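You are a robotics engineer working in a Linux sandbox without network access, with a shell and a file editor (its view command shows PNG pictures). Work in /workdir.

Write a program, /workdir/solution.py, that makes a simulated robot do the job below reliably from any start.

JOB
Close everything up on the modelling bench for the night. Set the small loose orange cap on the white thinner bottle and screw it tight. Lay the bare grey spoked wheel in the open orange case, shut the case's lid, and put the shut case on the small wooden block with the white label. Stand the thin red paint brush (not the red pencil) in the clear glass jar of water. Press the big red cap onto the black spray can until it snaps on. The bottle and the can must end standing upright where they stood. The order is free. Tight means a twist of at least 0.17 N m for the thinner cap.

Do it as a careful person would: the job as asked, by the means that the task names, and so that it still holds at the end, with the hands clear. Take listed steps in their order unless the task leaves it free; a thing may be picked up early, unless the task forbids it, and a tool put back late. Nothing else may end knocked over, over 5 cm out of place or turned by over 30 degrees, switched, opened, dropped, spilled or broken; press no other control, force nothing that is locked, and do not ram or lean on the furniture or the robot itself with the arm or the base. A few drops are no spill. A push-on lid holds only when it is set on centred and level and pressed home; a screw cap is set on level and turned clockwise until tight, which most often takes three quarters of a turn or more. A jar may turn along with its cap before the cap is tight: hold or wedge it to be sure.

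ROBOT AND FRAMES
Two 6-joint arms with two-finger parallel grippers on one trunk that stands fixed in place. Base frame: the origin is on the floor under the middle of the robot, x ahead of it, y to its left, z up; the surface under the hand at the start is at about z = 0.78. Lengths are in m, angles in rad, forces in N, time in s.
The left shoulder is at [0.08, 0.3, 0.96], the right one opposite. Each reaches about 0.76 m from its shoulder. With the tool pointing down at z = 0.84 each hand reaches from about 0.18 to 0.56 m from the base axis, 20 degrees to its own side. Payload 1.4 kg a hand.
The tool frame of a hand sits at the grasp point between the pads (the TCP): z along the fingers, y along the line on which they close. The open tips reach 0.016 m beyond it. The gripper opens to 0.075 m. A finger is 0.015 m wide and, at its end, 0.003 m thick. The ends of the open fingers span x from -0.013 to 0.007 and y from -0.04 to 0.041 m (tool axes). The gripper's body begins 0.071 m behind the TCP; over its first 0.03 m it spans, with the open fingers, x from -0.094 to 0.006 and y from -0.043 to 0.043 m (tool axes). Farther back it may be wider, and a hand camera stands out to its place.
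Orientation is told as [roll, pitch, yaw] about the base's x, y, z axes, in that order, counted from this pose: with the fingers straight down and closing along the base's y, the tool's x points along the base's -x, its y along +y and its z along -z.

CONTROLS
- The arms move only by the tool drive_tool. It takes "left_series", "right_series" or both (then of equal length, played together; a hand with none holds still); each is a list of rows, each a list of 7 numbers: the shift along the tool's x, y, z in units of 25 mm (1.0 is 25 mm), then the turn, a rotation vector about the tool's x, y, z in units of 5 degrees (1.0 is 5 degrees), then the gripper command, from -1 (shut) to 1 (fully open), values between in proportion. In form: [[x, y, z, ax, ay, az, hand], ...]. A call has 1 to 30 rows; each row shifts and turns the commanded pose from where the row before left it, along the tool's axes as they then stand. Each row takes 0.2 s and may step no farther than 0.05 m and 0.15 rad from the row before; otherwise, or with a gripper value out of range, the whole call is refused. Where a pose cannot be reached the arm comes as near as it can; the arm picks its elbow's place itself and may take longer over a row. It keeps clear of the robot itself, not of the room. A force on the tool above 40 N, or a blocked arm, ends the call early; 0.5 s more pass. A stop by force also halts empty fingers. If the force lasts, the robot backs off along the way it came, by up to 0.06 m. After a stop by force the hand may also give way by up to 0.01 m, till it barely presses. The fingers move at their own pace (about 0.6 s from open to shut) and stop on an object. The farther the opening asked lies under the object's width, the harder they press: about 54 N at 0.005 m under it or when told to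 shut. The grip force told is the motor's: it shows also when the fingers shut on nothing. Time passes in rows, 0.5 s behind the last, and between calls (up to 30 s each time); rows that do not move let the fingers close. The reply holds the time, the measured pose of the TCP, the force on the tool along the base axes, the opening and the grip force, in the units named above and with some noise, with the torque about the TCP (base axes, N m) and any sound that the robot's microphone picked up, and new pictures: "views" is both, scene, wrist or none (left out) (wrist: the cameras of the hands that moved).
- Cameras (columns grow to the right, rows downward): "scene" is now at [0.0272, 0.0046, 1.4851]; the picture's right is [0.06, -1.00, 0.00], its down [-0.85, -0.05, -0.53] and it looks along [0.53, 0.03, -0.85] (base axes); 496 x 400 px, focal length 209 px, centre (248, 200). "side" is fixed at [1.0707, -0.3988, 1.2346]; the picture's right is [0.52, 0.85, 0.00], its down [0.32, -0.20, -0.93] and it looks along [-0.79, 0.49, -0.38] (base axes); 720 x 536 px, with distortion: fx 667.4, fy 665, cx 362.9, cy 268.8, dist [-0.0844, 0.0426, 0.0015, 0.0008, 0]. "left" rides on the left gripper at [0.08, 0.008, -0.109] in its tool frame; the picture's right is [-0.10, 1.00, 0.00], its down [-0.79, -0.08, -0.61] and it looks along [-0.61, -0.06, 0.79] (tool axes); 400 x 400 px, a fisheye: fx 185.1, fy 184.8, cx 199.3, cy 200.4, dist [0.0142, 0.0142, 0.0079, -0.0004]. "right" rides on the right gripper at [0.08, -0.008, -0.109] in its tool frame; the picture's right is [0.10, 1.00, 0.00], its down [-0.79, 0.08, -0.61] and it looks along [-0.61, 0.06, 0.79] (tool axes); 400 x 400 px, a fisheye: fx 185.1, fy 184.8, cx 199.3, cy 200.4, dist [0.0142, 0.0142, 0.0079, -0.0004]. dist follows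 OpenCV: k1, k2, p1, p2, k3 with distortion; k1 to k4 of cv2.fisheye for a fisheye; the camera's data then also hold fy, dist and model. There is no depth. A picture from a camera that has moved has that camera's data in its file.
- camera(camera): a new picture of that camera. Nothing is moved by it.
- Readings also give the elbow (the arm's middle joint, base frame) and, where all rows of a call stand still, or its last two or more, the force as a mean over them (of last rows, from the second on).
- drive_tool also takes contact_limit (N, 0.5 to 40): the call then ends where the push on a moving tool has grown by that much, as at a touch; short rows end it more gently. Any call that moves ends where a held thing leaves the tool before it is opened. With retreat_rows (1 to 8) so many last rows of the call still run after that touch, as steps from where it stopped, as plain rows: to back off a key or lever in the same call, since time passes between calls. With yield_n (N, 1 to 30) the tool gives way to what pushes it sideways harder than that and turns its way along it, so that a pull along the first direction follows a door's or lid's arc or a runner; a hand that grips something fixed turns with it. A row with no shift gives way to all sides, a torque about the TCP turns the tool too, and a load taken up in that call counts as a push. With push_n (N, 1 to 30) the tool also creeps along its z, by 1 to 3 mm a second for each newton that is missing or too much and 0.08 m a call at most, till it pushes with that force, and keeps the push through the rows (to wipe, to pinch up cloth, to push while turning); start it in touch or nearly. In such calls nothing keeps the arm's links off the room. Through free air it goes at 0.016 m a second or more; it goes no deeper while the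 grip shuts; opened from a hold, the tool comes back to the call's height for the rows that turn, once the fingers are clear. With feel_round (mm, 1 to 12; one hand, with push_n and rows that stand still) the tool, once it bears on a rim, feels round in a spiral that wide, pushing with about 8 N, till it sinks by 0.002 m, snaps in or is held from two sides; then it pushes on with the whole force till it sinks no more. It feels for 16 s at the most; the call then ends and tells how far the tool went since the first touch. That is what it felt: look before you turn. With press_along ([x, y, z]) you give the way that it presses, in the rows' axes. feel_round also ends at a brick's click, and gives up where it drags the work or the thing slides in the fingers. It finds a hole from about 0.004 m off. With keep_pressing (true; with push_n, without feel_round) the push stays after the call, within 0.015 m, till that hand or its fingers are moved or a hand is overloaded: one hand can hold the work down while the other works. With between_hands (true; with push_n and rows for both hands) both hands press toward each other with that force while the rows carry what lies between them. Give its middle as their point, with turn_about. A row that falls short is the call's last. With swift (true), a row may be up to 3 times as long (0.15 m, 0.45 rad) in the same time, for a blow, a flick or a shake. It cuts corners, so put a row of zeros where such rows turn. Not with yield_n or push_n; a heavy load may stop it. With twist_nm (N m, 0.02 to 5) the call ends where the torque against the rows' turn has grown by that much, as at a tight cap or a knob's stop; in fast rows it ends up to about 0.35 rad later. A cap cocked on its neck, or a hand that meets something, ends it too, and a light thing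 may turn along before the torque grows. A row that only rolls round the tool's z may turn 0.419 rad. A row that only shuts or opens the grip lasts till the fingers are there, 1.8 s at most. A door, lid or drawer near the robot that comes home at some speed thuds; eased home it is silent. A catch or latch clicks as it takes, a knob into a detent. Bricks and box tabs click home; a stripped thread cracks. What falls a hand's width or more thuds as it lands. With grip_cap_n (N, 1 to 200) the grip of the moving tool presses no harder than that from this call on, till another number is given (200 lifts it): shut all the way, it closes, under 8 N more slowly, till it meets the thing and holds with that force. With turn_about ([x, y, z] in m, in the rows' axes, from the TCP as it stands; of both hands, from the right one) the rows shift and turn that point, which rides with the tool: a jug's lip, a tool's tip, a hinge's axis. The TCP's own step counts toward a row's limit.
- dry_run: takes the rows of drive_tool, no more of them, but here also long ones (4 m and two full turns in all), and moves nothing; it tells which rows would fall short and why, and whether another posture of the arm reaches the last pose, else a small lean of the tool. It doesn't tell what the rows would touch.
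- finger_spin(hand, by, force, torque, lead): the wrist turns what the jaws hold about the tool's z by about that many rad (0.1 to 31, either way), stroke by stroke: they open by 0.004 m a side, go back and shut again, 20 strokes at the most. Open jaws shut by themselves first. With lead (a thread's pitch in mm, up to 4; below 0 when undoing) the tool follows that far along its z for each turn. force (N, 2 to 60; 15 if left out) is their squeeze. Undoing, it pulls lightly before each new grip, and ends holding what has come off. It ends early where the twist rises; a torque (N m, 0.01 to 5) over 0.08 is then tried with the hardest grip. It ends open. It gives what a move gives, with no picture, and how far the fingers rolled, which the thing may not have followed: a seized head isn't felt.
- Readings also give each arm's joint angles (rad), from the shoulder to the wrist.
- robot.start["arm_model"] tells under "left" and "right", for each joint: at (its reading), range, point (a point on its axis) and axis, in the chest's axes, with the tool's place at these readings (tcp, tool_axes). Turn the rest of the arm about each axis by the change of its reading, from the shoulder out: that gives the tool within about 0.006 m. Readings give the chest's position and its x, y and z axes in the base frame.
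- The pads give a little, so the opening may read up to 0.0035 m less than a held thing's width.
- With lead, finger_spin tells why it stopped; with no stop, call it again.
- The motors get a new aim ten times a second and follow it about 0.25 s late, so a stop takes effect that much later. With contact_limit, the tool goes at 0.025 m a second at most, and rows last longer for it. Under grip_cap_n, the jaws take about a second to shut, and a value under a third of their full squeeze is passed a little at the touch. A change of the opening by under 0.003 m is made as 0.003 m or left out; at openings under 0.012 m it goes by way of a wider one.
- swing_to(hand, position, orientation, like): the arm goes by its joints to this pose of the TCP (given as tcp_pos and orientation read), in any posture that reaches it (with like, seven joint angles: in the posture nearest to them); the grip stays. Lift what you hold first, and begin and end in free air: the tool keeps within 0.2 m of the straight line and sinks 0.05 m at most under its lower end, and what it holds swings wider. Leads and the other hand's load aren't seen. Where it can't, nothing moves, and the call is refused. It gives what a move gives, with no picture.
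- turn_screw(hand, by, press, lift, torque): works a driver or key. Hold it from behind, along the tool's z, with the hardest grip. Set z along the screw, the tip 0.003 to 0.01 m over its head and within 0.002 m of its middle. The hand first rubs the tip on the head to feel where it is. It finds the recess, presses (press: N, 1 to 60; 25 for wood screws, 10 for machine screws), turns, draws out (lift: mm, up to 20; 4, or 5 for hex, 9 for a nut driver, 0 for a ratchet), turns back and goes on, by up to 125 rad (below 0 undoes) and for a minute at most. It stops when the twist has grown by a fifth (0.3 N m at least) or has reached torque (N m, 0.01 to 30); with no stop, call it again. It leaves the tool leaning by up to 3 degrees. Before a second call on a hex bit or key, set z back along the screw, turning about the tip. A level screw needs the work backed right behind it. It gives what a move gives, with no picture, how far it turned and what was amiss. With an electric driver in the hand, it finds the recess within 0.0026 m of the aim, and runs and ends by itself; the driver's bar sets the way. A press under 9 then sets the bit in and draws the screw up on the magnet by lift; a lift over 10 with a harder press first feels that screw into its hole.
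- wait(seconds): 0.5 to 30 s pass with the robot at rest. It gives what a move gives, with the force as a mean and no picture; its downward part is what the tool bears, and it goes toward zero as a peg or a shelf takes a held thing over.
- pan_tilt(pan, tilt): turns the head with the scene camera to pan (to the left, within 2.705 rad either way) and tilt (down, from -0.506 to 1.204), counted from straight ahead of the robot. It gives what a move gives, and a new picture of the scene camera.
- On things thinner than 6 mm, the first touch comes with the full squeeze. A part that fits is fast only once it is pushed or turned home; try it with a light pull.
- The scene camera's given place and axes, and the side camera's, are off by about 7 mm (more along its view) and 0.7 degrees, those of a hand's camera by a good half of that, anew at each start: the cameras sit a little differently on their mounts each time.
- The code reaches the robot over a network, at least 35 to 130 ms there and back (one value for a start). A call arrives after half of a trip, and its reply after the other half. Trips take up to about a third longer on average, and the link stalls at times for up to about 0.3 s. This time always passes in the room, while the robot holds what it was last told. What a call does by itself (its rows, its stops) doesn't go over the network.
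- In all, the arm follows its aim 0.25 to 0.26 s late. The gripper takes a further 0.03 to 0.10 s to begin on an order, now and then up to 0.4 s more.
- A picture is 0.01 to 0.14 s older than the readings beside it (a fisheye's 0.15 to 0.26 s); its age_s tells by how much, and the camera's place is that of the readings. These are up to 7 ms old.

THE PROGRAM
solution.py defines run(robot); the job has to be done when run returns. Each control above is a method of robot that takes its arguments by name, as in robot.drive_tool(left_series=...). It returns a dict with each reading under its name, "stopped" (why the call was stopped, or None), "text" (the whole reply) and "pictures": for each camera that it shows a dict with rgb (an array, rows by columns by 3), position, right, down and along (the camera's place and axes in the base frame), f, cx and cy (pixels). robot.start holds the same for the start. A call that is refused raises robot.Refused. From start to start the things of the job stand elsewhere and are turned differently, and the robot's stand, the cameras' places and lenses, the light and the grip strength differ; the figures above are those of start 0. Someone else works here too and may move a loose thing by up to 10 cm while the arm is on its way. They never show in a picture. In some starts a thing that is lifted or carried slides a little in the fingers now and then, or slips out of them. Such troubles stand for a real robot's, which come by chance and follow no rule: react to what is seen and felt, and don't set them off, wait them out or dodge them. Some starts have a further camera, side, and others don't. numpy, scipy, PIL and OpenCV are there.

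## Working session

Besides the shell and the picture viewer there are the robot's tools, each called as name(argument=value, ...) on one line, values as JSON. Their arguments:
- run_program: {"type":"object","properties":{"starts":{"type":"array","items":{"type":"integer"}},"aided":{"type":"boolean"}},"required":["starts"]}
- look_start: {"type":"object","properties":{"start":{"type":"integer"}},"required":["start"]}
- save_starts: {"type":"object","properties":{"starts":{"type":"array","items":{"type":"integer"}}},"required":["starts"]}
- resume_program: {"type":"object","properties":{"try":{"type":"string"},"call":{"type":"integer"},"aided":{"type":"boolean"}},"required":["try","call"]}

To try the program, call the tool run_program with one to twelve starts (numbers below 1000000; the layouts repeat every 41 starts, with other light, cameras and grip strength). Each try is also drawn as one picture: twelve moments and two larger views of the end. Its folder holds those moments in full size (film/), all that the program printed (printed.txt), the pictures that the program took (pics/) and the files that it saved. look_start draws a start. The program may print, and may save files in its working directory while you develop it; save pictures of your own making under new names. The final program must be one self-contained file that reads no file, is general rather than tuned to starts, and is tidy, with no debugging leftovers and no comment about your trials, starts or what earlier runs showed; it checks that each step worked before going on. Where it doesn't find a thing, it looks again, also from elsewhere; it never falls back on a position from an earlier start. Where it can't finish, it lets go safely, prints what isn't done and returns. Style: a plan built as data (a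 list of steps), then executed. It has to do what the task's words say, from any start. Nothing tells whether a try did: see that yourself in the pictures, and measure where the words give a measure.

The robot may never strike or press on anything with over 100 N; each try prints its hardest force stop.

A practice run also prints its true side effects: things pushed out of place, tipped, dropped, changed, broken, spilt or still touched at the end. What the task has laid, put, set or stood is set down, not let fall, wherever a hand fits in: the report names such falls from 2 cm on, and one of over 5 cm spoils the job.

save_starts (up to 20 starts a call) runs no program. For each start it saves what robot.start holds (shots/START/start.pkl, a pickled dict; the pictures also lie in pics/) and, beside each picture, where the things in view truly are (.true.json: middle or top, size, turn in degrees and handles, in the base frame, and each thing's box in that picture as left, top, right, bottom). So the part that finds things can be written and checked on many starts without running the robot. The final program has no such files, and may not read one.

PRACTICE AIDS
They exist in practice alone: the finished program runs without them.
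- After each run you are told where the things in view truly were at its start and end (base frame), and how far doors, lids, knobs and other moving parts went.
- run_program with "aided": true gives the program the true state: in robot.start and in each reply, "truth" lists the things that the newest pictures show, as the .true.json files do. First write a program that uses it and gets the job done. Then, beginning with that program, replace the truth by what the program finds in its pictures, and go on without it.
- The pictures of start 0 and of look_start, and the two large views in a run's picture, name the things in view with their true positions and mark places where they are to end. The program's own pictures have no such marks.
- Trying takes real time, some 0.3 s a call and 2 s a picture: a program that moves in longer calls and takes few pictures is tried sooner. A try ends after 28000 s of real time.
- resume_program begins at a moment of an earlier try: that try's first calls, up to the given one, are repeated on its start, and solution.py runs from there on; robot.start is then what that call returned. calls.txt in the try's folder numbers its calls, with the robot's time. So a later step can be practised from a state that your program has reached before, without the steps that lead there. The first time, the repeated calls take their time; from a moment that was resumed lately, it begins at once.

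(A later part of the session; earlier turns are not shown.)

View /workdir/view/a.png

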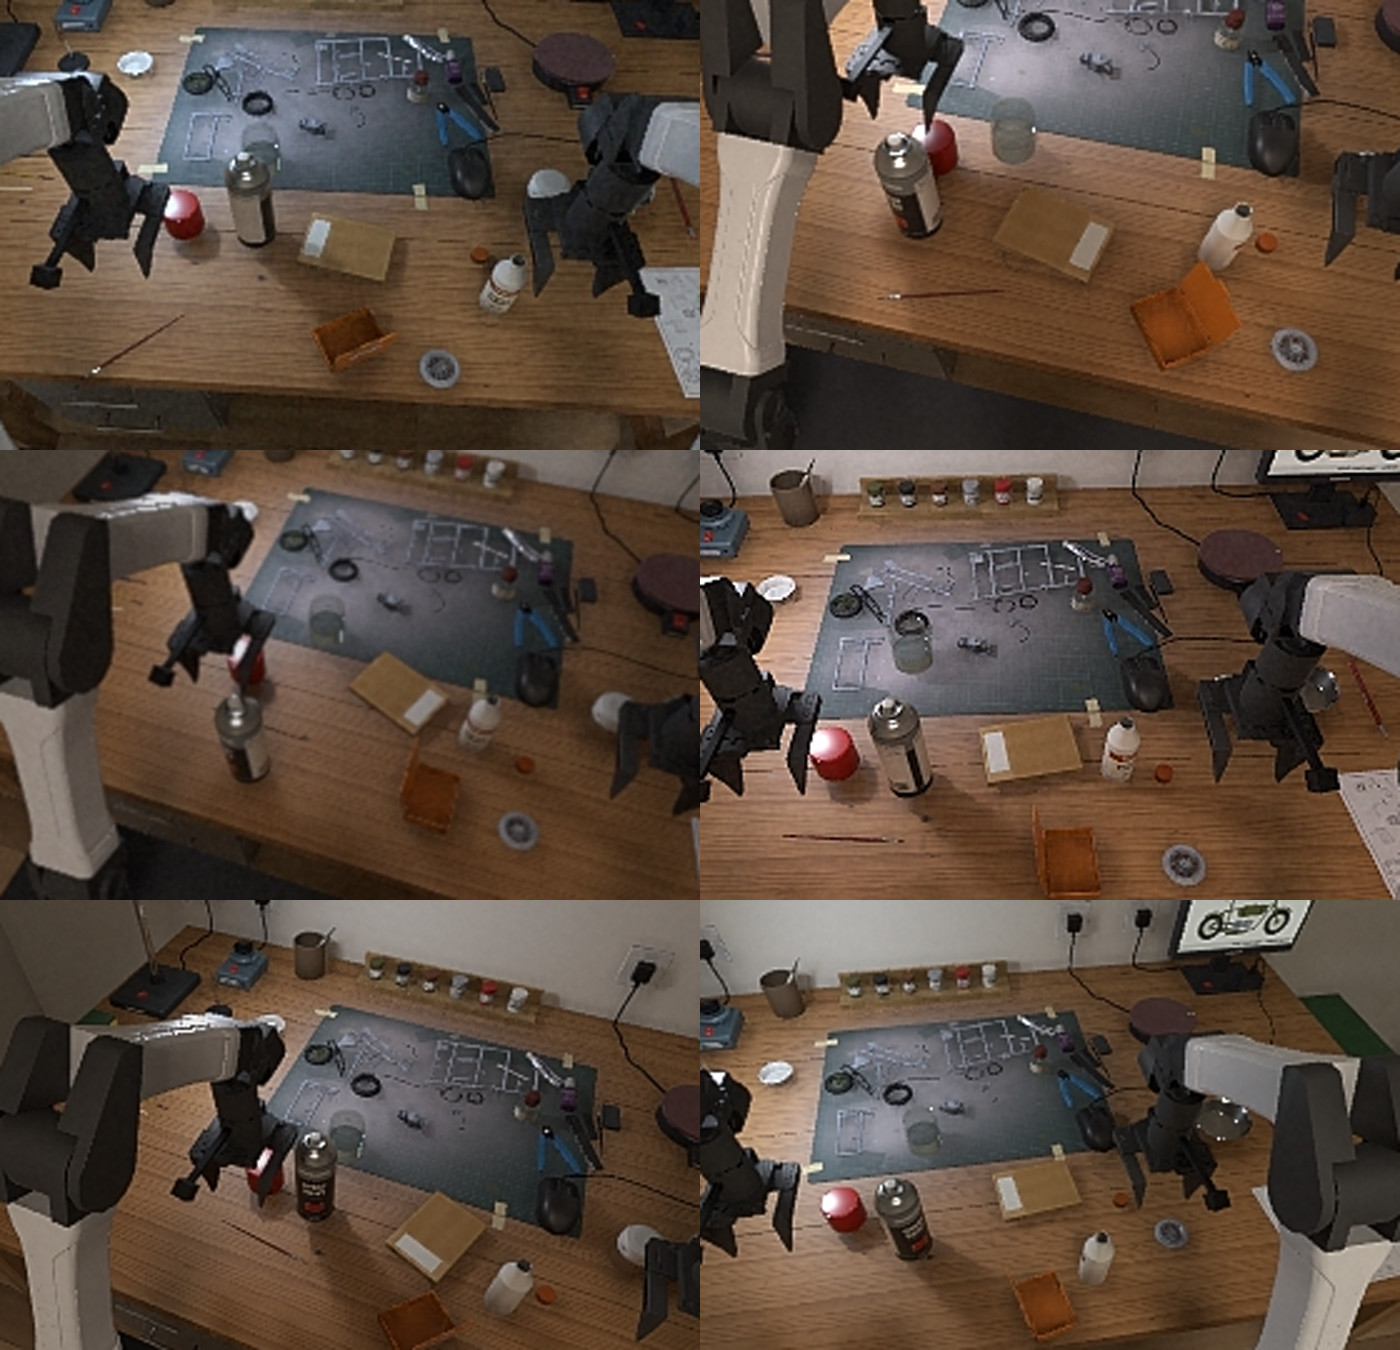

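View /workdir/view/b.png

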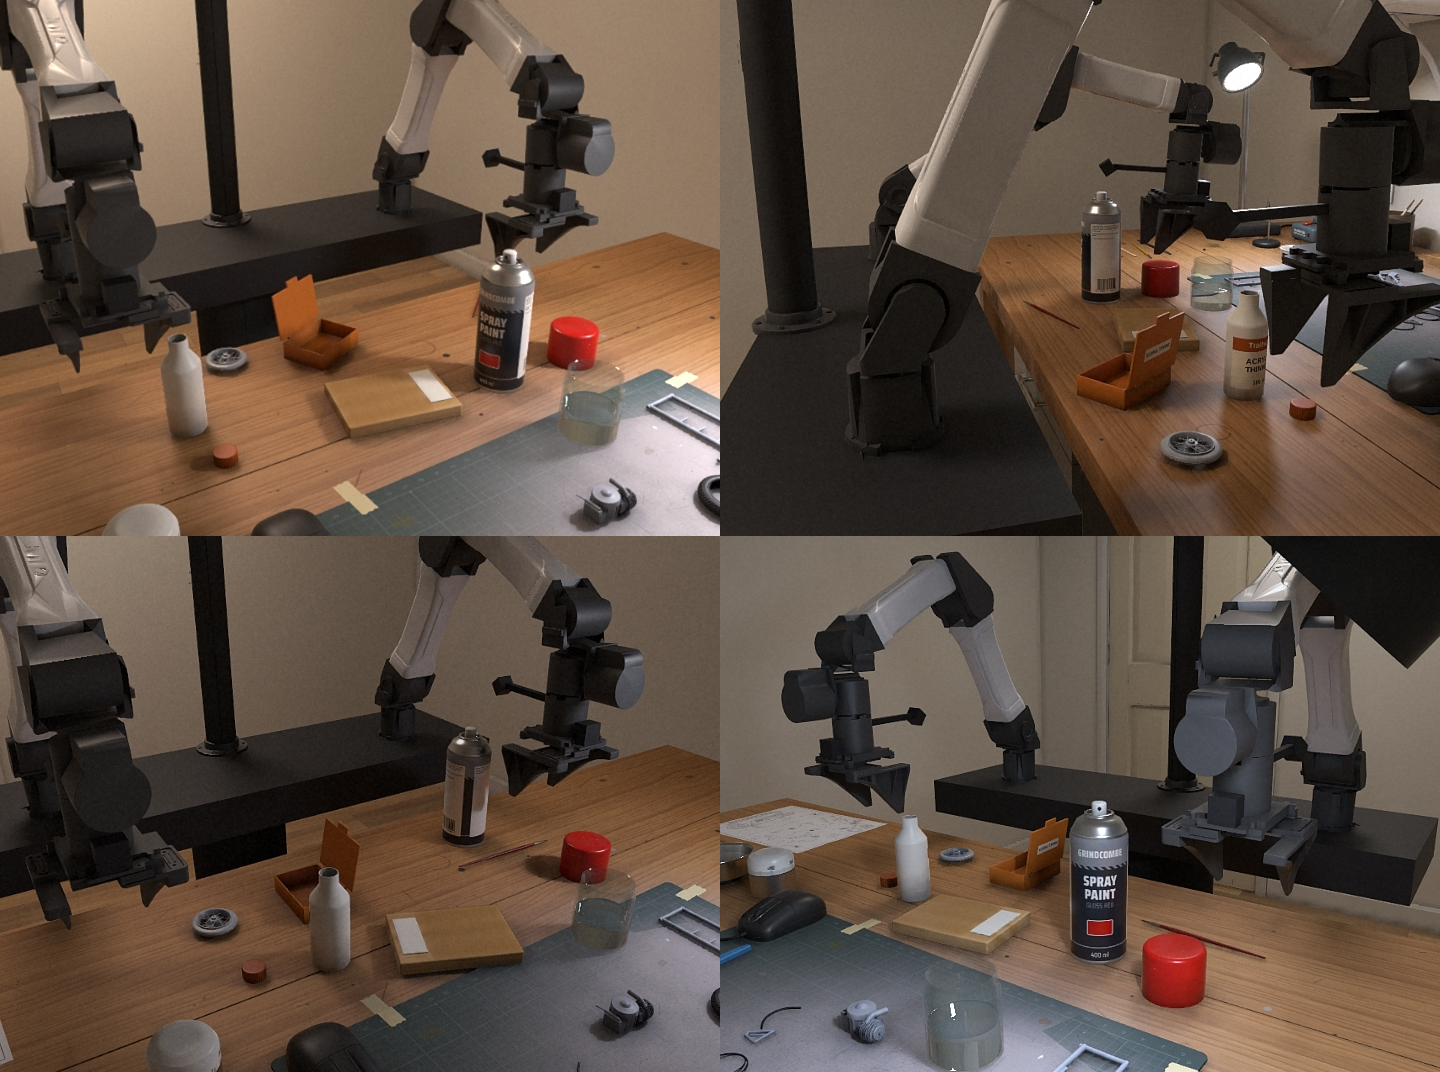

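```bash
cd /workdir; python3 -c "
import cv2,numpy as np,pickle
ims=[cv2.imread(f'shots/{s}/pics/000_{c}.png') for s in range(6) for c in ('left','right')]
cv2.imwrite('view/a.png',np.vstack([np.hstack(ims[i:i+4]) for i in (0,4,8)]))
for s in range(40):
    d=pickle.load(open(f'shots/{s}/start.pkl','rb'))
    P=d['pictures']
    print(s,d['left_tcp_pos'],d['right_tcp_pos'],P['scene']['f'],P['scene']['rgb'].shape[:2],P['side']['position'] if 'side' in P else None,P['left']['f'],P['left']['cx'],P['right']['cy'],d['chest position'])
"
```

```text
0 [0.3967, 0.2996, 0.8861] [0.3971, -0.2993, 0.8854] 208.6 (400, 496) [ 1.0707 -0.3988  1.2346] 185.1 199.3 200.4 [0.0, 0.0001, 0.9601]
1 [0.4993, 0.3, 0.8645] [0.3965, -0.2994, 0.8846] 227.8 (400, 496) [ 0.0727 -0.7637  1.0908] 185.1 199.3 200.4 [-0.0, 0.0, 0.9599]
2 [0.3966, 0.3017, 0.8848] [0.3973, -0.2995, 0.8843] 202.6 (400, 496) [ 1.0179 -0.3852  1.2546] 185.1 199.3 200.4 [0.0, -0.0, 0.96]
3 [0.3995, 0.3006, 0.8856] [0.3976, -0.2988, 0.8845] 226.7 (400, 496) [1.0559 0.5306 1.1326] 185.1 199.3 200.4 [-0.0001, 0.0, 0.96]
4 [0.3959, 0.3, 0.8861] [0.3966, -0.2996, 0.8844] 205.0 (400, 496) [1.0762 0.3459 1.1599] 185.1 199.3 200.4 [0.0, -0.0001, 0.9599]
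5 [0.3989, 0.2997, 0.8853] [0.3971, -0.3027, 0.8844] 190.6 (400, 496) [ 1.0566 -0.4718  1.1952] 185.1 199.3 200.4 [0.0001, 0.0, 0.9598]
6 [0.3982, 0.2993, 0.8855] [0.3979, -0.2998, 0.8842] 185.8 (400, 496) [ 0.9489 -0.4852  1.2876] 185.1 199.3 200.4 [0.0, -0.0002, 0.96]
7 [0.3992, 0.3002, 0.8851] [0.3966, -0.3008, 0.8844] 252.1 (400, 496) [ 0.8021 -0.708   1.1438] 185.1 199.3 200.4 [-0.0, -0.0, 0.9601]
8 [0.3966, 0.3023, 0.8855] [0.3967, -0.3029, 0.8844] 240.8 (400, 496) [ 1.0654 -0.5161  1.2026] 185.1 199.3 200.4 [0.0001, 0.0, 0.96]
9 [0.4008, 0.2968, 0.8943] [0.3985, -0.3002, 0.8844] 196.3 (400, 496) [ 1.01   -0.4221  1.2043] 185.1 199.3 200.4 [-0.0002, 0.0001, 0.96]
10 [0.397, 0.3011, 0.8853] [0.3946, -0.3, 0.8841] 214.6 (400, 496) [ 0.9393 -0.5395  1.3101] 185.1 199.3 200.4 [-0.0, -0.0003, 0.9598]
11 [0.3994, 0.2995, 0.8864] [0.3996, -0.2996, 0.8845] 217.7 (400, 496) [ 0.9329 -0.6432  1.1139] 185.1 199.3 200.4 [0.0001, 0.0001, 0.9601]
12 [0.4972, 0.3013, 0.8834] [0.3941, -0.2993, 0.8846] 201.6 (400, 496) [ 0.9656 -0.4661  1.2153] 185.1 199.3 200.4 [-0.0, -0.0001, 0.9602]
13 [0.3938, 0.3013, 0.8898] [0.3964, -0.3004, 0.8845] 209.2 (400, 496) [ 0.9337 -0.5585  1.234 ] 185.1 199.3 200.4 [-0.0001, -0.0, 0.9598]
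14 [0.3972, 0.2977, 0.8852] [0.3968, -0.2978, 0.8841] 227.2 (400, 496) [1.0371 0.4759 1.094 ] 185.1 199.3 200.4 [-0.0001, -0.0001, 0.96]
15 [0.3981, 0.3005, 0.8855] [0.3966, -0.2998, 0.8844] 209.6 (400, 496) [ 0.9529 -0.5463  1.1515] 185.1 199.3 200.4 [-0.0001, 0.0, 0.96]
16 [0.3065, 0.3011, 0.8855] [0.3981, -0.299, 0.885] 208.9 (400, 496) [0.6505 0.8032 1.241 ] 185.1 199.3 200.4 [-0.0001, -0.0001, 0.96]
17 [0.3971, 0.3014, 0.8854] [0.3976, -0.3, 0.8841] 234.0 (400, 496) [ 0.9998 -0.4201  1.2307] 185.1 199.3 200.4 [0.0, -0.0, 0.96]
18 [0.3976, 0.2993, 0.8855] [0.3279, -0.5354, 0.8866] 245.7 (400, 496) [ 1.0765 -0.6829  1.2096] 185.1 199.3 200.4 [0.0002, 0.0001, 0.9599]
19 [0.3994, 0.2983, 0.8853] [0.3972, -0.2997, 0.8845] 192.9 (400, 496) [ 1.0712 -0.3735  1.2487] 185.1 199.3 200.4 [0.0001, -0.0002, 0.9601]
20 [0.3982, 0.3018, 0.8858] [0.3973, -0.3007, 0.8844] 254.5 (400, 496) [ 1.0116 -0.4599  1.2017] 185.1 199.3 200.4 [-0.0, 0.0, 0.9601]
21 [0.3991, 0.303, 0.8851] [0.3945, -0.2992, 0.8842] 194.1 (400, 496) [ 1.0795 -0.3766  1.1746] 185.1 199.3 200.4 [0.0001, -0.0001, 0.96]
22 [0.3974, 0.2994, 0.8855] [0.3068, -0.3011, 0.8848] 235.0 (400, 496) [ 0.7486 -1.0298  1.3257] 185.1 199.3 200.4 [-0.0001, 0.0, 0.9601]
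23 [0.3981, 0.3007, 0.8854] [0.3974, -0.2989, 0.8843] 194.5 (400, 496) [0.9855 0.6499 1.1534] 185.1 199.3 200.4 [-0.0001, 0.0001, 0.96]
24 [0.3994, 0.3013, 0.8848] [0.3978, -0.2997, 0.8844] 187.4 (400, 496) [ 0.9762 -0.4167  1.3224] 185.1 199.3 200.4 [0.0, 0.0, 0.96]
25 [0.3971, 0.2986, 0.8856] [0.3978, -0.3002, 0.8845] 185.8 (400, 496) [0.9508 0.5815 1.1684] 185.1 199.3 200.4 [0.0001, 0.0002, 0.9599]
26 [0.496, 0.2993, 0.8846] [0.3028, -0.2997, 0.8845] 215.3 (400, 496) [ 0.6934 -0.6876  1.2239] 185.1 199.3 200.4 [0.0001, 0.0, 0.9599]
27 [0.3935, 0.2974, 0.8912] [0.3976, -0.3, 0.8843] 255.4 (400, 496) [ 1.124  -0.2863  1.1076] 185.1 199.3 200.4 [0.0, 0.0001, 0.9599]
28 [0.3932, 0.3008, 0.8899] [0.3971, -0.2993, 0.8844] 218.5 (400, 496) [ 1.1072 -0.3806  1.1326] 185.1 199.3 200.4 [-0.0, 0.0001, 0.96]
29 [0.3979, 0.301, 0.8845] [0.394, -0.2993, 0.8845] 235.7 (400, 496) [ 0.8648 -0.5861  1.1494] 185.1 199.3 200.4 [0.0001, -0.0001, 0.96]
30 [0.3968, 0.2998, 0.8851] [0.3967, -0.2992, 0.8845] 188.5 (400, 496) [0.9646 0.5612 1.1943] 185.1 199.3 200.4 [0.0, -0.0, 0.9598]
31 [0.3981, 0.2988, 0.8857] [0.3979, -0.2993, 0.8844] 206.1 (400, 496) [1.1172 0.4408 1.1193] 185.1 199.3 200.4 [0.0001, 0.0, 0.9601]
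32 [0.398, 0.2978, 0.8846] [0.3065, -0.298, 0.8841] 212.6 (400, 496) [ 0.7354 -0.7028  1.1648] 185.1 199.3 200.4 [0.0001, 0.0001, 0.9599]
33 [0.3976, 0.3005, 0.8853] [0.399, -0.2999, 0.8844] 230.6 (400, 496) [ 0.9165 -0.5411  1.2783] 185.1 199.3 200.4 [0.0001, -0.0001, 0.96]
34 [0.3979, 0.2988, 0.886] [0.3974, -0.2977, 0.8845] 205.3 (400, 496) [0.921  0.5901 1.1149] 185.1 199.3 200.4 [0.0, -0.0001, 0.9598]
35 [0.3929, 0.2975, 0.8871] [0.3067, -0.2982, 0.8842] 199.4 (400, 496) [ 0.869  -0.5625  1.2685] 185.1 199.3 200.4 [0.0001, -0.0, 0.96]
36 [0.3047, 0.3021, 0.8839] [0.3973, -0.303, 0.8829] 195.4 (400, 496) [ 1.0685 -0.4332  1.1054] 185.1 199.3 200.4 [0.0001, 0.0001, 0.9601]
37 [0.3969, 0.2997, 0.8852] [0.3983, -0.2991, 0.8845] 203.7 (400, 496) [-0.0697 -1.0469  1.2707] 185.1 199.3 200.4 [-0.0, -0.0001, 0.9601]
38 [0.3968, 0.2994, 0.8865] [0.3979, -0.2991, 0.8846] 256.7 (400, 496) [1.0431 0.5762 1.2615] 185.1 199.3 200.4 [0.0, -0.0002, 0.9599]
39 [0.3974, 0.2998, 0.8852] [0.3939, -0.2996, 0.8842] 203.5 (400, 496) [ 1.1279 -0.4444  1.0964] 185.1 199.3 200.4 [-0.0001, 0.0001, 0.96]
```

View /workdir/view/a.png

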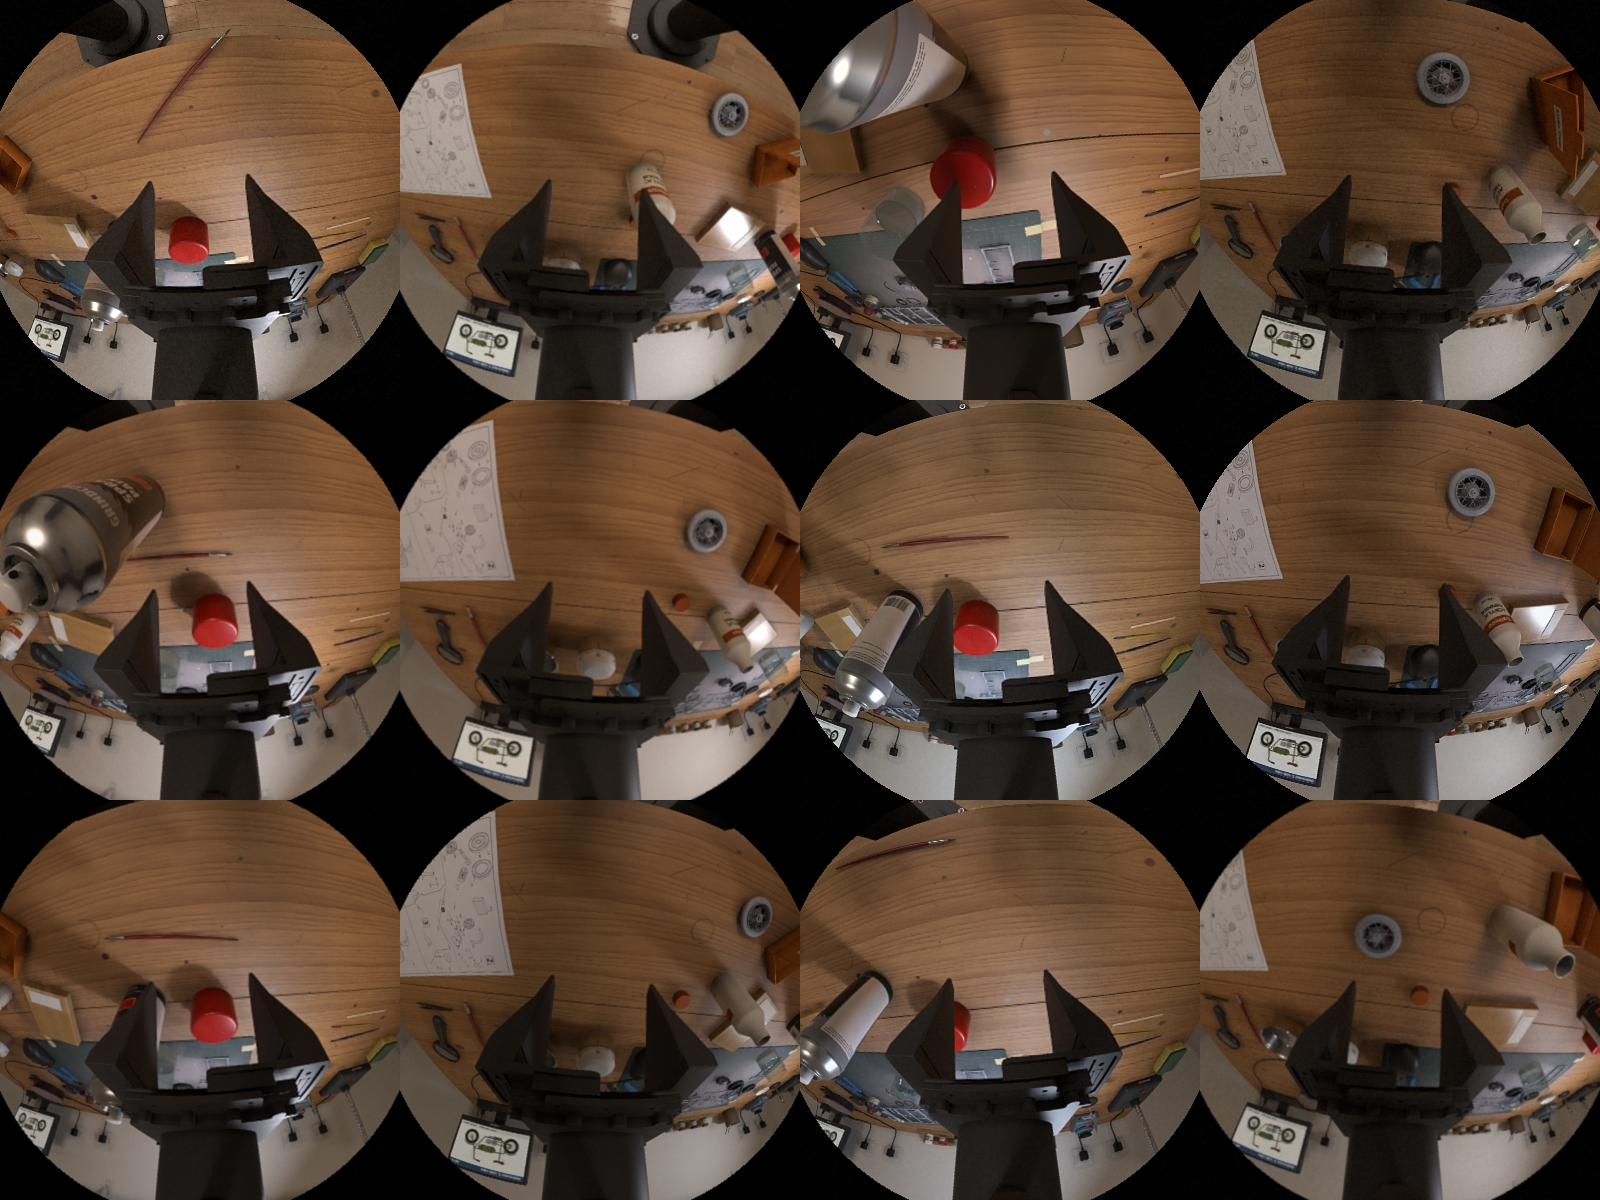

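```bash
cd /workdir; mkdir -p dev; cat > dev/kin.py <<'E'
import numpy as np
from scipy.spatial.transform import Rotation as Rot
DOWN = np.diag([-1.0, 1.0, -1.0])
def rpy_to_R(o): return Rot.from_euler('xyz', o).as_matrix() @ DOWN
def R_to_rpy(R): return Rot.from_matrix(R @ DOWN).as_euler('xyz')
def rv(v): return Rot.from_rotvec(v).as_matrix()
def rlog(R): return Rot.from_matrix(R).as_rotvec()
E
cat > solution.py <<'E'
import numpy as np, pickle, time, os, sys
from scipy.spatial.transform import Rotation as Rot
DOWN = np.diag([-1.0, 1.0, -1.0])
def rpy_to_R(o): return Rot.from_euler('xyz', o).as_matrix() @ DOWN
def R_to_rpy(R): return Rot.from_matrix(R @ DOWN).as_euler('xyz')
def rv(v): return Rot.from_rotvec(v).as_matrix()
def rlog(R): return Rot.from_matrix(R).as_rotvec()
LOG=[]
def run(robot):
    print(os.getcwd(), sys.version, os.cpu_count())
    st=robot.start
    cmd={h:(np.array(st[h+'_tcp_pos']),rpy_to_R(st[h+'_orientation'])) for h in ('left','right')}
    def rows(h,p,R,n):
        p0,R0=cmd[h]; w=rlog(R0.T@R); out=[]
        for i in range(n):
            Ri=R0@rv(w*i/n)
            out.append([*(Ri.T@(p-p0)/n/0.025),*(w/n/np.radians(5)),1.0])
        cmd[h]=(p,R); return [[float(x) for x in r] for r in out]
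    def go(tl,tr,views='wrist'):
        T={'left':tl,'right':tr}; n=2
        T={h:(np.array(t[:3],float),rpy_to_R(np.radians(t[3:]))) for h,t in T.items()}
        for h,(p,R) in T.items():
            n=max(n,int(np.ceil(np.linalg.norm(p-cmd[h][0])/0.03)),int(np.ceil(np.linalg.norm(rlog(cmd[h][1].T@R))/0.12)))
        z=[[0,0,0,0,0,0,1.0]]*2
        t0=time.time()
        r=robot.drive_tool(left_series=rows('left',*T['left'],n)+z,right_series=rows('right',*T['right'],n)+z,views=views)
        print('real',round(time.time()-t0,2),'t',r['t'],r['stopped'])
        for h in T:
            print('  ',h,np.round(T[h][0],3),'err mm',np.round((np.array(r[h+'_tcp_pos'])-T[h][0])*1e3,1),'deg',np.round(np.degrees(rlog(rpy_to_R(r[h+'_orientation'])@T[h][1].T)),1),r[h+'_force'],r[h+'_torque'])
        LOG.append((T,r)); return r
    r=go([.397,.3,1.0,0,0,0],[.397,-.3,1.0,0,0,0])
    print(r['text']); print({k:v for k,v in r.items() if k not in('pictures','text')})
    for x,y,z,a,b,c in [(.35,.3,1.0,0,0,0),(.3,.3,1.0,0,0,0),(.35,.3,1.0,0,0,0),(.45,.3,1.0,0,0,0),(.5,.3,1.0,0,-20,0),(.55,.25,1.0,0,-30,0),(.45,.2,1.0,0,-15,-30),(.45,.2,1.0,0,0,30),(.4,.25,1.0,0,0,60),(.4,.25,1.0,0,0,-60),(.4,.25,1.0,20,0,0),(.4,.25,1.0,-20,0,0),(.35,.33,.9,0,0,0),(.35,.33,.85,0,0,0),(.35,.33,.85,0,0,45),(.35,.33,.85,0,0,-45),(.35,.33,.9,0,15,0),(.35,.33,.95,0,-25,0),(.3,.45,1.0,0,0,30)]:
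        go([x,y,z,a,b,c],[x,-y,z,-a,b,-c])
    for pan,tilt in [(0,1.0),(.3,.9),(-.3,.9),(0,1.2)]:
        r=robot.pan_tilt(pan=pan,tilt=tilt); LOG.append((None,r))
    r=robot.camera(camera='side'); LOG.append((None,r)); print(r['text'])
    pickle.dump(LOG,open('log.pkl','wb'))
E
```

```text
(no output)
```

run_program(starts=[0], aided=true)

```text
start 0: the program ran to its end; ended at 48 s after 25 calls; force stops 0; side effects: none; picture: runs/003_start0/film.png
truly, at the start (base frame, m): thinner bottle middle [0.43, -0.235, 0.838], turned -108.0 degrees; grey spoked wheel middle [0.316, -0.145, 0.787], turned 50.0 degrees; parts case top [0.351, -0.018, 0.782], turned 118.0 degrees; parts case lid middle [0.314, -0.037, 0.839], turned to 100.0 degrees (shut 0.0, open 115.0); orange parts case middle [0.351, -0.018, 0.792], turned 118.0 degrees; wooden display base middle [0.512, -0.01, 0.789], turned 168.0 degrees; red paint brush middle [0.327, 0.291, 0.783], turned 131.0 degrees; rinsing jar middle [0.679, 0.144, 0.822], turned -11.0 degrees; spray can middle [0.538, 0.139, 0.869], turned 18.0 degrees; thinner cap middle [0.51, -0.22, 0.787], turned -90.0 degrees; lid middle [0.55, 0.26, 0.806], turned -90.0 degrees; timer dial middle [0.625, -0.335, 0.828], turned to 0.0 degrees (shut 0.0, open 355.0); kitchen timer middle [0.625, -0.335, 0.797], turned -90.0 degrees; steel parts dish middle [0.645, -0.455, 0.801], turned -90.0 degrees; black computer mouse middle [0.68, -0.219, 0.801], turned -87.0 degrees; left mouse button middle [0.703, -0.2, 0.81], turned to -0.0 degrees (shut 0.0, open 2.0)
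truly, at the end (base frame, m): thinner bottle middle [0.43, -0.235, 0.838], turned -108.0 degrees; grey spoked wheel middle [0.316, -0.145, 0.787], turned 50.0 degrees; parts case top [0.351, -0.018, 0.782], turned 118.0 degrees; parts case lid middle [0.314, -0.037, 0.839], turned to 100.0 degrees (shut 0.0, open 115.0); orange parts case middle [0.351, -0.018, 0.792], turned 118.0 degrees; wooden display base middle [0.512, -0.01, 0.789], turned 168.0 degrees; red paint brush middle [0.327, 0.291, 0.783], turned 131.0 degrees; rinsing jar middle [0.679, 0.144, 0.822], turned -11.0 degrees; spray can middle [0.538, 0.139, 0.869], turned 18.0 degrees; instruction sheet middle [0.41, -0.62, 0.78], its own corners [[0.317, -0.775, 0.78], [0.524, -0.76, 0.78], [0.503, -0.465, 0.78], [0.296, -0.48, 0.781]], 100% lying open; lid middle [0.55, 0.26, 0.806], turned -90.0 degrees; thinner cap middle [0.51, -0.22, 0.787], turned -90.0 degrees; timer dial middle [0.625, -0.335, 0.828], turned to 0.0 degrees (shut 0.0, open 355.0); kitchen timer middle [0.625, -0.335, 0.797], turned -90.0 degrees; steel parts dish middle [0.645, -0.455, 0.801], turned -90.0 degrees; wooden stirrer middle [0.607, 0.605, 0.781], turned -88.0 degrees
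truly, parts that move: parts case lid turns from 0 (shut) to 115 (open) degrees: 100 at the start, 100 to 100 on the way, 100 at the end; timer dial turns from 0 (shut) to 355 (open) degrees: 0 at the start, 0 to 0 on the way, 0 at the end; left mouse button turns from 0 (shut) to 2 (open) degrees: -0 at the start, -0 to -0 on the way, -0 at the end; right mouse button turns from 0 (shut) to 2 (open) degrees: -0 at the start, -0 to -0 on the way, -0 at the end
] [4.9, 0.2, 2.6] [0.02, 0.02, 0.03]
real 6.09 t 21.5 None
   left [0.4  0.25 1.  ] err mm [-32.1   1.3  -3.6] deg [0.1 0.3 0.7] [3.4, 0.0, 1.1] [-0.04, -0.02, 0.01]
   right [ 0.4  -0.25  1.  ] err mm [-33.4  -0.1  -3.3] deg [-0.   0.3 -0.5] [2.0, -0.8, 0.9] [0.02, 0.07, -0.02]
real 4.52 t 24.5 None
   left [0.4  0.25 1.  ] err mm [-33.4   0.   -0.4] deg [-0.4 -0.3 -0.1] [-2.7, 1.1, -2.0] [-0.08, 0.0, -0.03]
   right [ 0.4  -0.25  1.  ] err mm [-35.6   0.   -1.3] deg [ 0.7 -0.3  0.3] [-4.0, -1.6, -2.2] [0.07, -0.02, 0.04]
real 3.8 t 26.7 None
   left [0.4  0.25 1.  ] err mm [-32.2  -0.9  -3. ] deg [0.6 0.4 0.3] [4.4, -0.3, 1.1] [0.05, 0.02, 0.02]
   right [ 0.4  -0.25  1.  ] err mm [-33.7   0.1  -1.7] deg [-0.4  0.3  0.1] [5.5, 0.6, 2.5] [-0.04, 0.11, -0.01]
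real 3.44 t 28.6 None
   left [0.35 0.33 0.9 ] err mm [-31.3  -1.9  -2.5] deg [-0.4  0.1  0.2] [3.0, 0.6, -0.2] [-0.06, 0.04, 0.02]
   right [ 0.35 -0.33  0.9 ] err mm [-33.    0.5  -3.4] deg [ 0.4  0.5 -0.2] [3.9, -0.7, 0.5] [0.0, 0.03, -0.04]
real 2.2 t 30.0 None
   left [0.35 0.33 0.85] err mm [-30.2  -1.8   1.6] deg [-0.3 -0.9  0.2] [0.2, -0.7, 2.1] [-0.02, 0.02, 0.02]
   right [ 0.35 -0.33  0.85] err mm [-32.2  -0.1   1.8] deg [ 0.3 -0.4 -0.2] [-0.6, 1.3, 1.3] [-0.02, 0.03, -0.02]
real 3.35 t 32.4 None
   left [0.35 0.33 0.85] err mm [-31.8  -0.4  -3. ] deg [-0.3 -0.  -0.5] [4.1, -0.7, -0.8] [0.02, 0.05, -0.05]
   right [ 0.35 -0.33  0.85] err mm [-33.4   0.1  -2.7] deg [0.2 0.2 0.6] [2.2, -0.3, -1.7] [0.0, 0.02, 0.0]
real 4.22 t 36.2 None
   left [0.35 0.33 0.85] err mm [-32.3   0.6  -2.8] deg [-0.2 -0.1  0.4] [3.0, -0.2, -0.8] [0.03, 0.04, 0.03]
   right [ 0.35 -0.33  0.85] err mm [-33.3  -1.2  -2.9] deg [ 0.1  0.3 -0.5] [2.2, -0.2, -0.5] [0.04, 0.04, -0.07]
real 3.53 t 38.5 None
   left [0.35 0.33 0.9 ] err mm [-33.   -0.5  -0.9] deg [-0.1 -0.7 -0.4] [-6.4, -1.9, -1.2] [-0.08, -0.04, -0.05]
   right [ 0.35 -0.33  0.9 ] err mm [-33.6   0.9  -1.3] deg [-0.2 -0.3  0.6] [-4.3, 0.2, -0.7] [-0.03, -0.04, 0.05]
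real 3.06 t 40.7 None
   left [0.35 0.33 0.95] err mm [-31.4  -1.   -0.4] deg [0.1 0.1 0.2] [3.0, -0.5, 1.5] [0.01, 0.07, 0.02]
   right [ 0.35 -0.33  0.95] err mm [-34.1   0.4  -1. ] deg [-0.1  0.2  0.1] [2.9, 0.7, 1.7] [-0.02, -0.01, -0.01]
real 2.98 t 42.9 None
   left [0.3  0.45 1.  ] err mm [-32.9  -2.5  -2. ] deg [-0.3 -0.6 -0.4] [-1.9, -3.2, -2.4] [-0.03, -0.03, -0.02]
   right [ 0.3  -0.45  1.  ] err mm [-34.5   1.8  -3.3] deg [ 0.1 -0.5  0.3] [-2.7, 2.0, -2.4] [0.0, -0.03, 0.0]
taken
```

```bash
cd /workdir; ls runs/003_start0 runs/003_start0/*/ | head -40; head -c 5000 runs/003_start0/printed.txt; cat runs/003_start0/calls.txt | cut -c1-200 | head -5
```

```text
runs/003_start0:
calls.txt
film
film.png
log.pkl
pics
printed.txt
solution.py

runs/003_start0/film/:
00_0s.png
01_6s.png
02_12s.png
03_22s.png
04_27s.png
05_32s.png
06_39s.png
07_44s.png
08_45s.png
09_47s.png
10_48s.png
11_48s.png

runs/003_start0/pics/:
000_left.json
000_left.png
000_right.json
000_right.png
000_scene.json
000_scene.png
000_side.json
000_side.png
001_left.json
001_left.png
001_right.json
001_right.png
002_left.json
002_left.png
002_right.json
002_right.png
/workdir/runs/003_start0 3.13.15 (main, Aug  5 2026, 12:25:43) [GCC 15.3.0] 2
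real 2.95 t 1.8 None
   left [0.397 0.3   1.   ] err mm [-2.5  0.1 -2.3] deg [ 0.2  0.4 -0.3] [-1.2, -0.6, -2.1] [0.03, -0.01, -0.01]
   right [ 0.397 -0.3    1.   ] err mm [-2.4  0.  -3.3] deg [-0.1  0.5  0.2] [-3.8, 1.1, -3.1] [0.01, -0.02, 0.0]
t: 1.8
left_tcp_pos: [0.3945, 0.3001, 0.9977]
left_orientation: [0.003, 0.007, -0.005]
left_force: [-1.2, -0.6, -2.1]
left_mean force: [-2.16, -0.71, -1.67]
left_torque: [0.03, -0.01, -0.01]
left_width: 0.075
left_finger_force: 0.1
left_joint angles: [0.002, 0.433, 0.0, 1.225, 1.489, 1.574, -0.003]
left_elbow: [0.191, 0.2999, 1.1999]
right_tcp_pos: [0.3946, -0.3, 0.9967]
right_orientation: [-0.002, 0.009, 0.004]
right_force: [-3.8, 1.1, -3.1]
right_mean force: [-4.35, 0.59, -2.41]
right_torque: [0.01, -0.02, 0.0]
right_width: 0.075
right_finger_force: 0.0
right_joint angles: [0.002, 0.435, 0.0, 1.229, 1.487, 1.573, -0.003]
right_elbow: [0.191, -0.3, 1.199]
left joints allow a turn about the tool's z of: [2.094, -2.094]
right joints allow a turn about the tool's z of: [2.094, -2.094]
chest position: [0.0, 0.0001, 0.9601]
chest axes: [[1.0, 0.0, 0.0], [0.0, 1.0, 0.0], [0.0, 0.0, 1.0]]
head pan, tilt: [0.063, 1.011]
{'stopped': None, 't': 1.8, 'left_tcp_pos': [0.3945, 0.3001, 0.9977], 'left_orientation': [0.003, 0.007, -0.005], 'left_force': [-1.2, -0.6, -2.1], 'left_mean force': [-2.16, -0.71, -1.67], 'left_torque': [0.03, -0.01, -0.01], 'left_width': 0.075, 'left_finger_force': 0.1, 'left_joint angles': [0.002, 0.433, 0.0, 1.225, 1.489, 1.574, -0.003], 'left_elbow': [0.191, 0.2999, 1.1999], 'right_tcp_pos': [0.3946, -0.3, 0.9967], 'right_orientation': [-0.002, 0.009, 0.004], 'right_force': [-3.8, 1.1, -3.1], 'right_mean force': [-4.35, 0.59, -2.41], 'right_torque': [0.01, -0.02, 0.0], 'right_width': 0.075, 'right_finger_force':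 0.0, 'right_joint angles': [0.002, 0.435, 0.0, 1.229, 1.487, 1.573, -0.003], 'right_elbow': [0.191, -0.3, 1.199], "left joints allow a turn about the tool's z of": [2.094, -2.094], "right joints allow a turn about the tool's z of": [2.094, -2.094], 'chest position': [0.0, 0.0001, 0.9601], 'chest axes': [[1.0, 0.0, 0.0], [0.0, 1.0, 0.0], [0.0, 0.0, 1.0]], 'head pan, tilt': [0.063, 1.011], 'truth': [{'name': 'thinner bottle', 'centre': [0.43, -0.235, 0.838], 'size': [0.044, 0.044, 0.116], 'yaw': -108.0, 'tilt': 0, 'foot_top_z': [0.78, 0.896]}, {'name': 'grey spoked wheel', 'centre': [0.316, -0.145, 0.787], 'size': [0.056, 0.056, 0.015], 'yaw': 50.0, 'tilt': 0, 'foot_top_z': [0.78, 0.795]}, {'name': 'parts case', 'top': [0.351, -0.018, 0.782], 'size': [0.082, 0.058], 'yaw': 118.0}, {'name': 'parts case lid', 'centre': [0.314, -0.037, 0.839], 'moves': 'turns', 'axis': [0.46, -0.89, 0.0], 'pivot': [0.321, -0.034, 0.804], 'now': 100.0, 'shut_open': [0.0, 115.0]}, {'name': 'orange parts case', 'centre': [0.351, -0.018, 0.792], 'size': [0.09, 0.065, 0.024], 'yaw': 118.0, 'tilt': 0, 'foot_top_z': [0.78, 0.804]}, {'name': 'wooden display base', 'centre': [0.512, -0.01, 0.789], 'size': [0.1, 0.14, 0.018], 'yaw': 168.0, 'tilt': 0, 'foot_top_z': [0.78, 0.797]}, {'name': 'red paint brush', 'centre': [0.327, 0.291, 0.783], 'size': [0.17, 0.004, 0.005], 'yaw': 131.0, 'tilt': 0, 'foot_top_z': [0.78, 0.785]}, {'name': 'rinsing jar', 'centre': [0.679, 0.144, 0.822], 'size': [0.066, 0.066, 0.078], 'yaw': -11.0, 'tilt': 0, 'foot_top_z': [0.783, 0.861]}, {'name': 'spray can', 'centre': [0.538, 0.139, 0.869], 'size': [0.066, 0.066, 0.179], 'yaw': 18.0, 'tilt': 0, 'foot_top_z': [0.78, 0.959]}, {'name': 'lid', 'centre': [0.55, 0.26, 0.806], 'size': [0.066, 0.066, 0.051], 'yaw': -90.0, 'tilt': 0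, 'foot_top_z': [0.78, 0.831]}, {'name': 'thinner cap', 'centre': [0.51, -0.22, 0.787], 'size': [0.026, 0.026, 0.014], 'yaw': -90.0, 'tilt': 0, 'foot_top_z': [0.78, 0.794]}, {'name': 'timer dial', 'centre': [0.625, -0.335, 0.828], 'moves': 'turns', 'axis': [0.0, 0.0, -1.0], 'pivot': [0.625, -0.335, 0.819], 'now': 0.0, 'shut_open': [0.0, 355.0]}, {'name': 'kitchen timer', 'centre': [0.625, -0.335, 0.797], 'size': [0.062, 0.062, 0.034], 'yaw': -90.0, 'tilt': 0, 'foot_top_z': [0.78, 0.814]}, {'name': 'steel parts dish', 'centre': [0.645, -0.455, 0.801], 'size': [0.11, 0.107, 0.042], 'yaw': -90.0, 'tilt': 0, 'foot_top_z': [0.78, 0.822]}, {'name': 'black computer mouse', 'centre': [0.68, -0.219, 0.801], 'size': [0.066, 0.112, 0.036], 'yaw': -87.0, 'tilt': 0, 'foot_top_z': [0.783, 0.819]}, {'name': 'left mouse button', 'centre': [0.703, -0.2, 0.81], 'moves': 'turns', 'axis': [-0.05, 1.0, 0.0], 'pivot': [0.686, -0.219, 0.816], 'now': -0.0, 'shut_open': [0.0, 2.0]}]}
real 2.4 t 3.1 None
   left [0.35 0.3  1.  ] err mm [0.4 0.4 0. ] deg [ 0.2  0.4 -0.2] [3.0, -0.7, 2.0] [0.05, 0.05, -0.01]
   right [ 0.35 -0.3   1.  ] err mm [ 0.3  0.  -1.4] deg [-0.1  0.6  0.2] [4.4, 0.1, 1.4] [-0.03, 0.05, 0.05]
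real 3.03 t 4.5 None
   left [0.3 0.3 1. ] err mm [-0.3  0.7  1.1] deg [ 0.2  0.3 -0.2] [4.4, -0.3, 2.7] [0.01, 01 1.8 s drive_tool
2 3.1 s drive_tool
3 4.5 s drive_tool
4 5.9 s drive_tool
5 7.0 s drive_tool
```

```bash
cd /workdir; grep -E "^real|^   (left|right)" runs/003_start0/printed.txt | head -30; python3 - <<'E'
import pickle,numpy as np,cv2
L=pickle.load(open('runs/003_start0/log.pkl','rb'))
for T,r in L[:9]:
    print(r['text'].split('\n')[0:1], r['left_joint angles'], [k for k in r if k not in L[0][1]])
ims=[L[i][1]['pictures'][c]['rgb'][...,::-1] for i in (0,3,5,6,7,9) for c in ('left','right')]
cv2.imwrite('view/a.png',np.vstack([np.hstack(ims[i:i+4]) for i in (0,4,8)]))
E
```

```text
real 2.95 t 1.8 None
   left [0.397 0.3   1.   ] err mm [-2.5  0.1 -2.3] deg [ 0.2  0.4 -0.3] [-1.2, -0.6, -2.1] [0.03, -0.01, -0.01]
   right [ 0.397 -0.3    1.   ] err mm [-2.4  0.  -3.3] deg [-0.1  0.5  0.2] [-3.8, 1.1, -3.1] [0.01, -0.02, 0.0]
real 2.4 t 3.1 None
   left [0.35 0.3  1.  ] err mm [0.4 0.4 0. ] deg [ 0.2  0.4 -0.2] [3.0, -0.7, 2.0] [0.05, 0.05, -0.01]
   right [ 0.35 -0.3   1.  ] err mm [ 0.3  0.  -1.4] deg [-0.1  0.6  0.2] [4.4, 0.1, 1.4] [-0.03, 0.05, 0.05]
real 3.03 t 4.5 None
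   left [0.3 0.3 1. ] err mm [-0.3  0.7  1.1] deg [ 0.2  0.3 -0.2] [4.4, -0.3, 2.7] [0.01, 0.02, -0.01]
   right [ 0.3 -0.3  1. ] err mm [-0.2 -0.4 -1.1] deg [-0.1  0.6  0.2] [1.5, 0.8, 1.1] [-0.03, 0.02, -0.01]
real 2.55 t 5.9 None
   left [0.35 0.3  1.  ] err mm [-2.   1.1  1.1] deg [ 0.2 -0.2 -0.1] [-3.6, -0.8, -2.6] [0.0, -0.02, 0.01]
   right [ 0.35 -0.3   1.  ] err mm [-1.6  0.3 -0.1] deg [-0.1 -0.1  0.2] [-4.6, -0.5, -2.6] [-0.03, -0.05, 0.06]
real 2.49 t 7.0 None
   left [0.45 0.3  1.  ] err mm [-32.8   0.4   0. ] deg [ 0.2 -0.3 -0.2] [-8.9, -0.1, -5.0] [0.01, -0.05, -0.01]
   right [ 0.45 -0.3   1.  ] err mm [-36.5   0.5   0.9] deg [-0.1 -0.4  0.3] [-9.5, -0.5, -4.1] [-0.03, -0.05, 0.01]
real 2.78 t 8.6 None
   left [0.5 0.3 1. ] err mm [-31.2  -0.4  -3.6] deg [-0.1  0.3 -0.1] [4.1, 0.6, 1.7] [0.01, 0.04, -0.04]
   right [ 0.5 -0.3  1. ] err mm [-33.    0.3  -2.4] deg [0.1 0.6 0.1] [5.1, 0.8, 1.4] [0.02, 0.01, -0.05]
real 2.79 t 10.2 None
   left [0.55 0.25 1.  ] err mm [-36.3   0.5   0.4] deg [ 0.   0.3 -0.3] [-5.5, 0.6, -2.0] [0.02, 0.08, -0.05]
   right [ 0.55 -0.25  1.  ] err mm [-36.9  -0.8  -0.3] deg [0.3 0.1 0.3] [-4.5, -0.5, -1.4] [0.0, 0.05, 0.09]
real 3.19 t 12.2 None
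   left [0.45 0.2  1.  ] err mm [-28.4   1.1  -3.6] deg [ 0.  -0.5  0.6] [3.6, -0.5, 1.1] [-0.01, -0.01, 0.07]
   right [ 0.45 -0.2   1.  ] err mm [-29.7  -2.3  -4. ] deg [-0.2 -0.  -0.5] [3.1, 0.7, 1.4] [0.02, -0.02, -0.05]
real 4.3 t 15.0 None
   left [0.45 0.2  1.  ] err mm [-34.4   0.    0.2] deg [-0.  -0.7 -0.4] [-4.8, -0.1, -2.4] [0.04, -0.03, 0.03]
   right [ 0.45 -0.2   1.  ] err mm [-35.5   0.1  -0.5] deg [-0.1 -0.5  0.7] [-4.9, -0.7, -2.5] [-0.03, 0.01, 0.09]
real 3.04 t 16.9 None
   left [0.4  0.25 1.  ] err mm [-31.1  -2.5  -3.4] deg [ 0.1  0.1 -0.3] [4.3, -1.3, 1.3] [0.01, 0.03, -0.02]
   right [ 0.4  -0.25  1.  ] err mm [-32.9   1.3  -3.1] deg [-0.1  0.2  0.3] [4.9, 0.2, 2.6] [0.02, 0.02, 0.03]
['t: 1.8'] [0.002, 0.433, 0.0, 1.225, 1.489, 1.574, -0.003] []
['t: 3.1'] [0.0, 0.25, 0.0, 1.466, 1.433, 1.574, -0.003] []
['t: 4.5'] [0.0, 0.049, 0.0, 1.693, 1.405, 1.574, -0.003] []
['t: 5.9'] [-0.002, 0.229, 0.0, 1.485, 1.424, 1.574, -0.003] []
['t: 7.0'] [0.002, 0.529, 0.0, 1.072, 1.536, 1.574, -0.002] ['left hand out of reach, approached as far as the arm can', 'right hand out of reach, approached as far as the arm can']
['t: 8.6'] [0.0, 0.384, 0.0, 1.297, 1.117, 1.569, -0.002] []
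['t: 10.2'] [0.12, 0.412, 0.0, 1.283, 0.932, 1.627, 0.099] []
['t: 12.2'] [0.269, 0.321, 0.0, 1.372, 1.185, 1.511, -0.237] []
['t: 15.0'] [0.195, 0.522, 0.0, 1.08, 1.527, 1.573, 0.712] []
```

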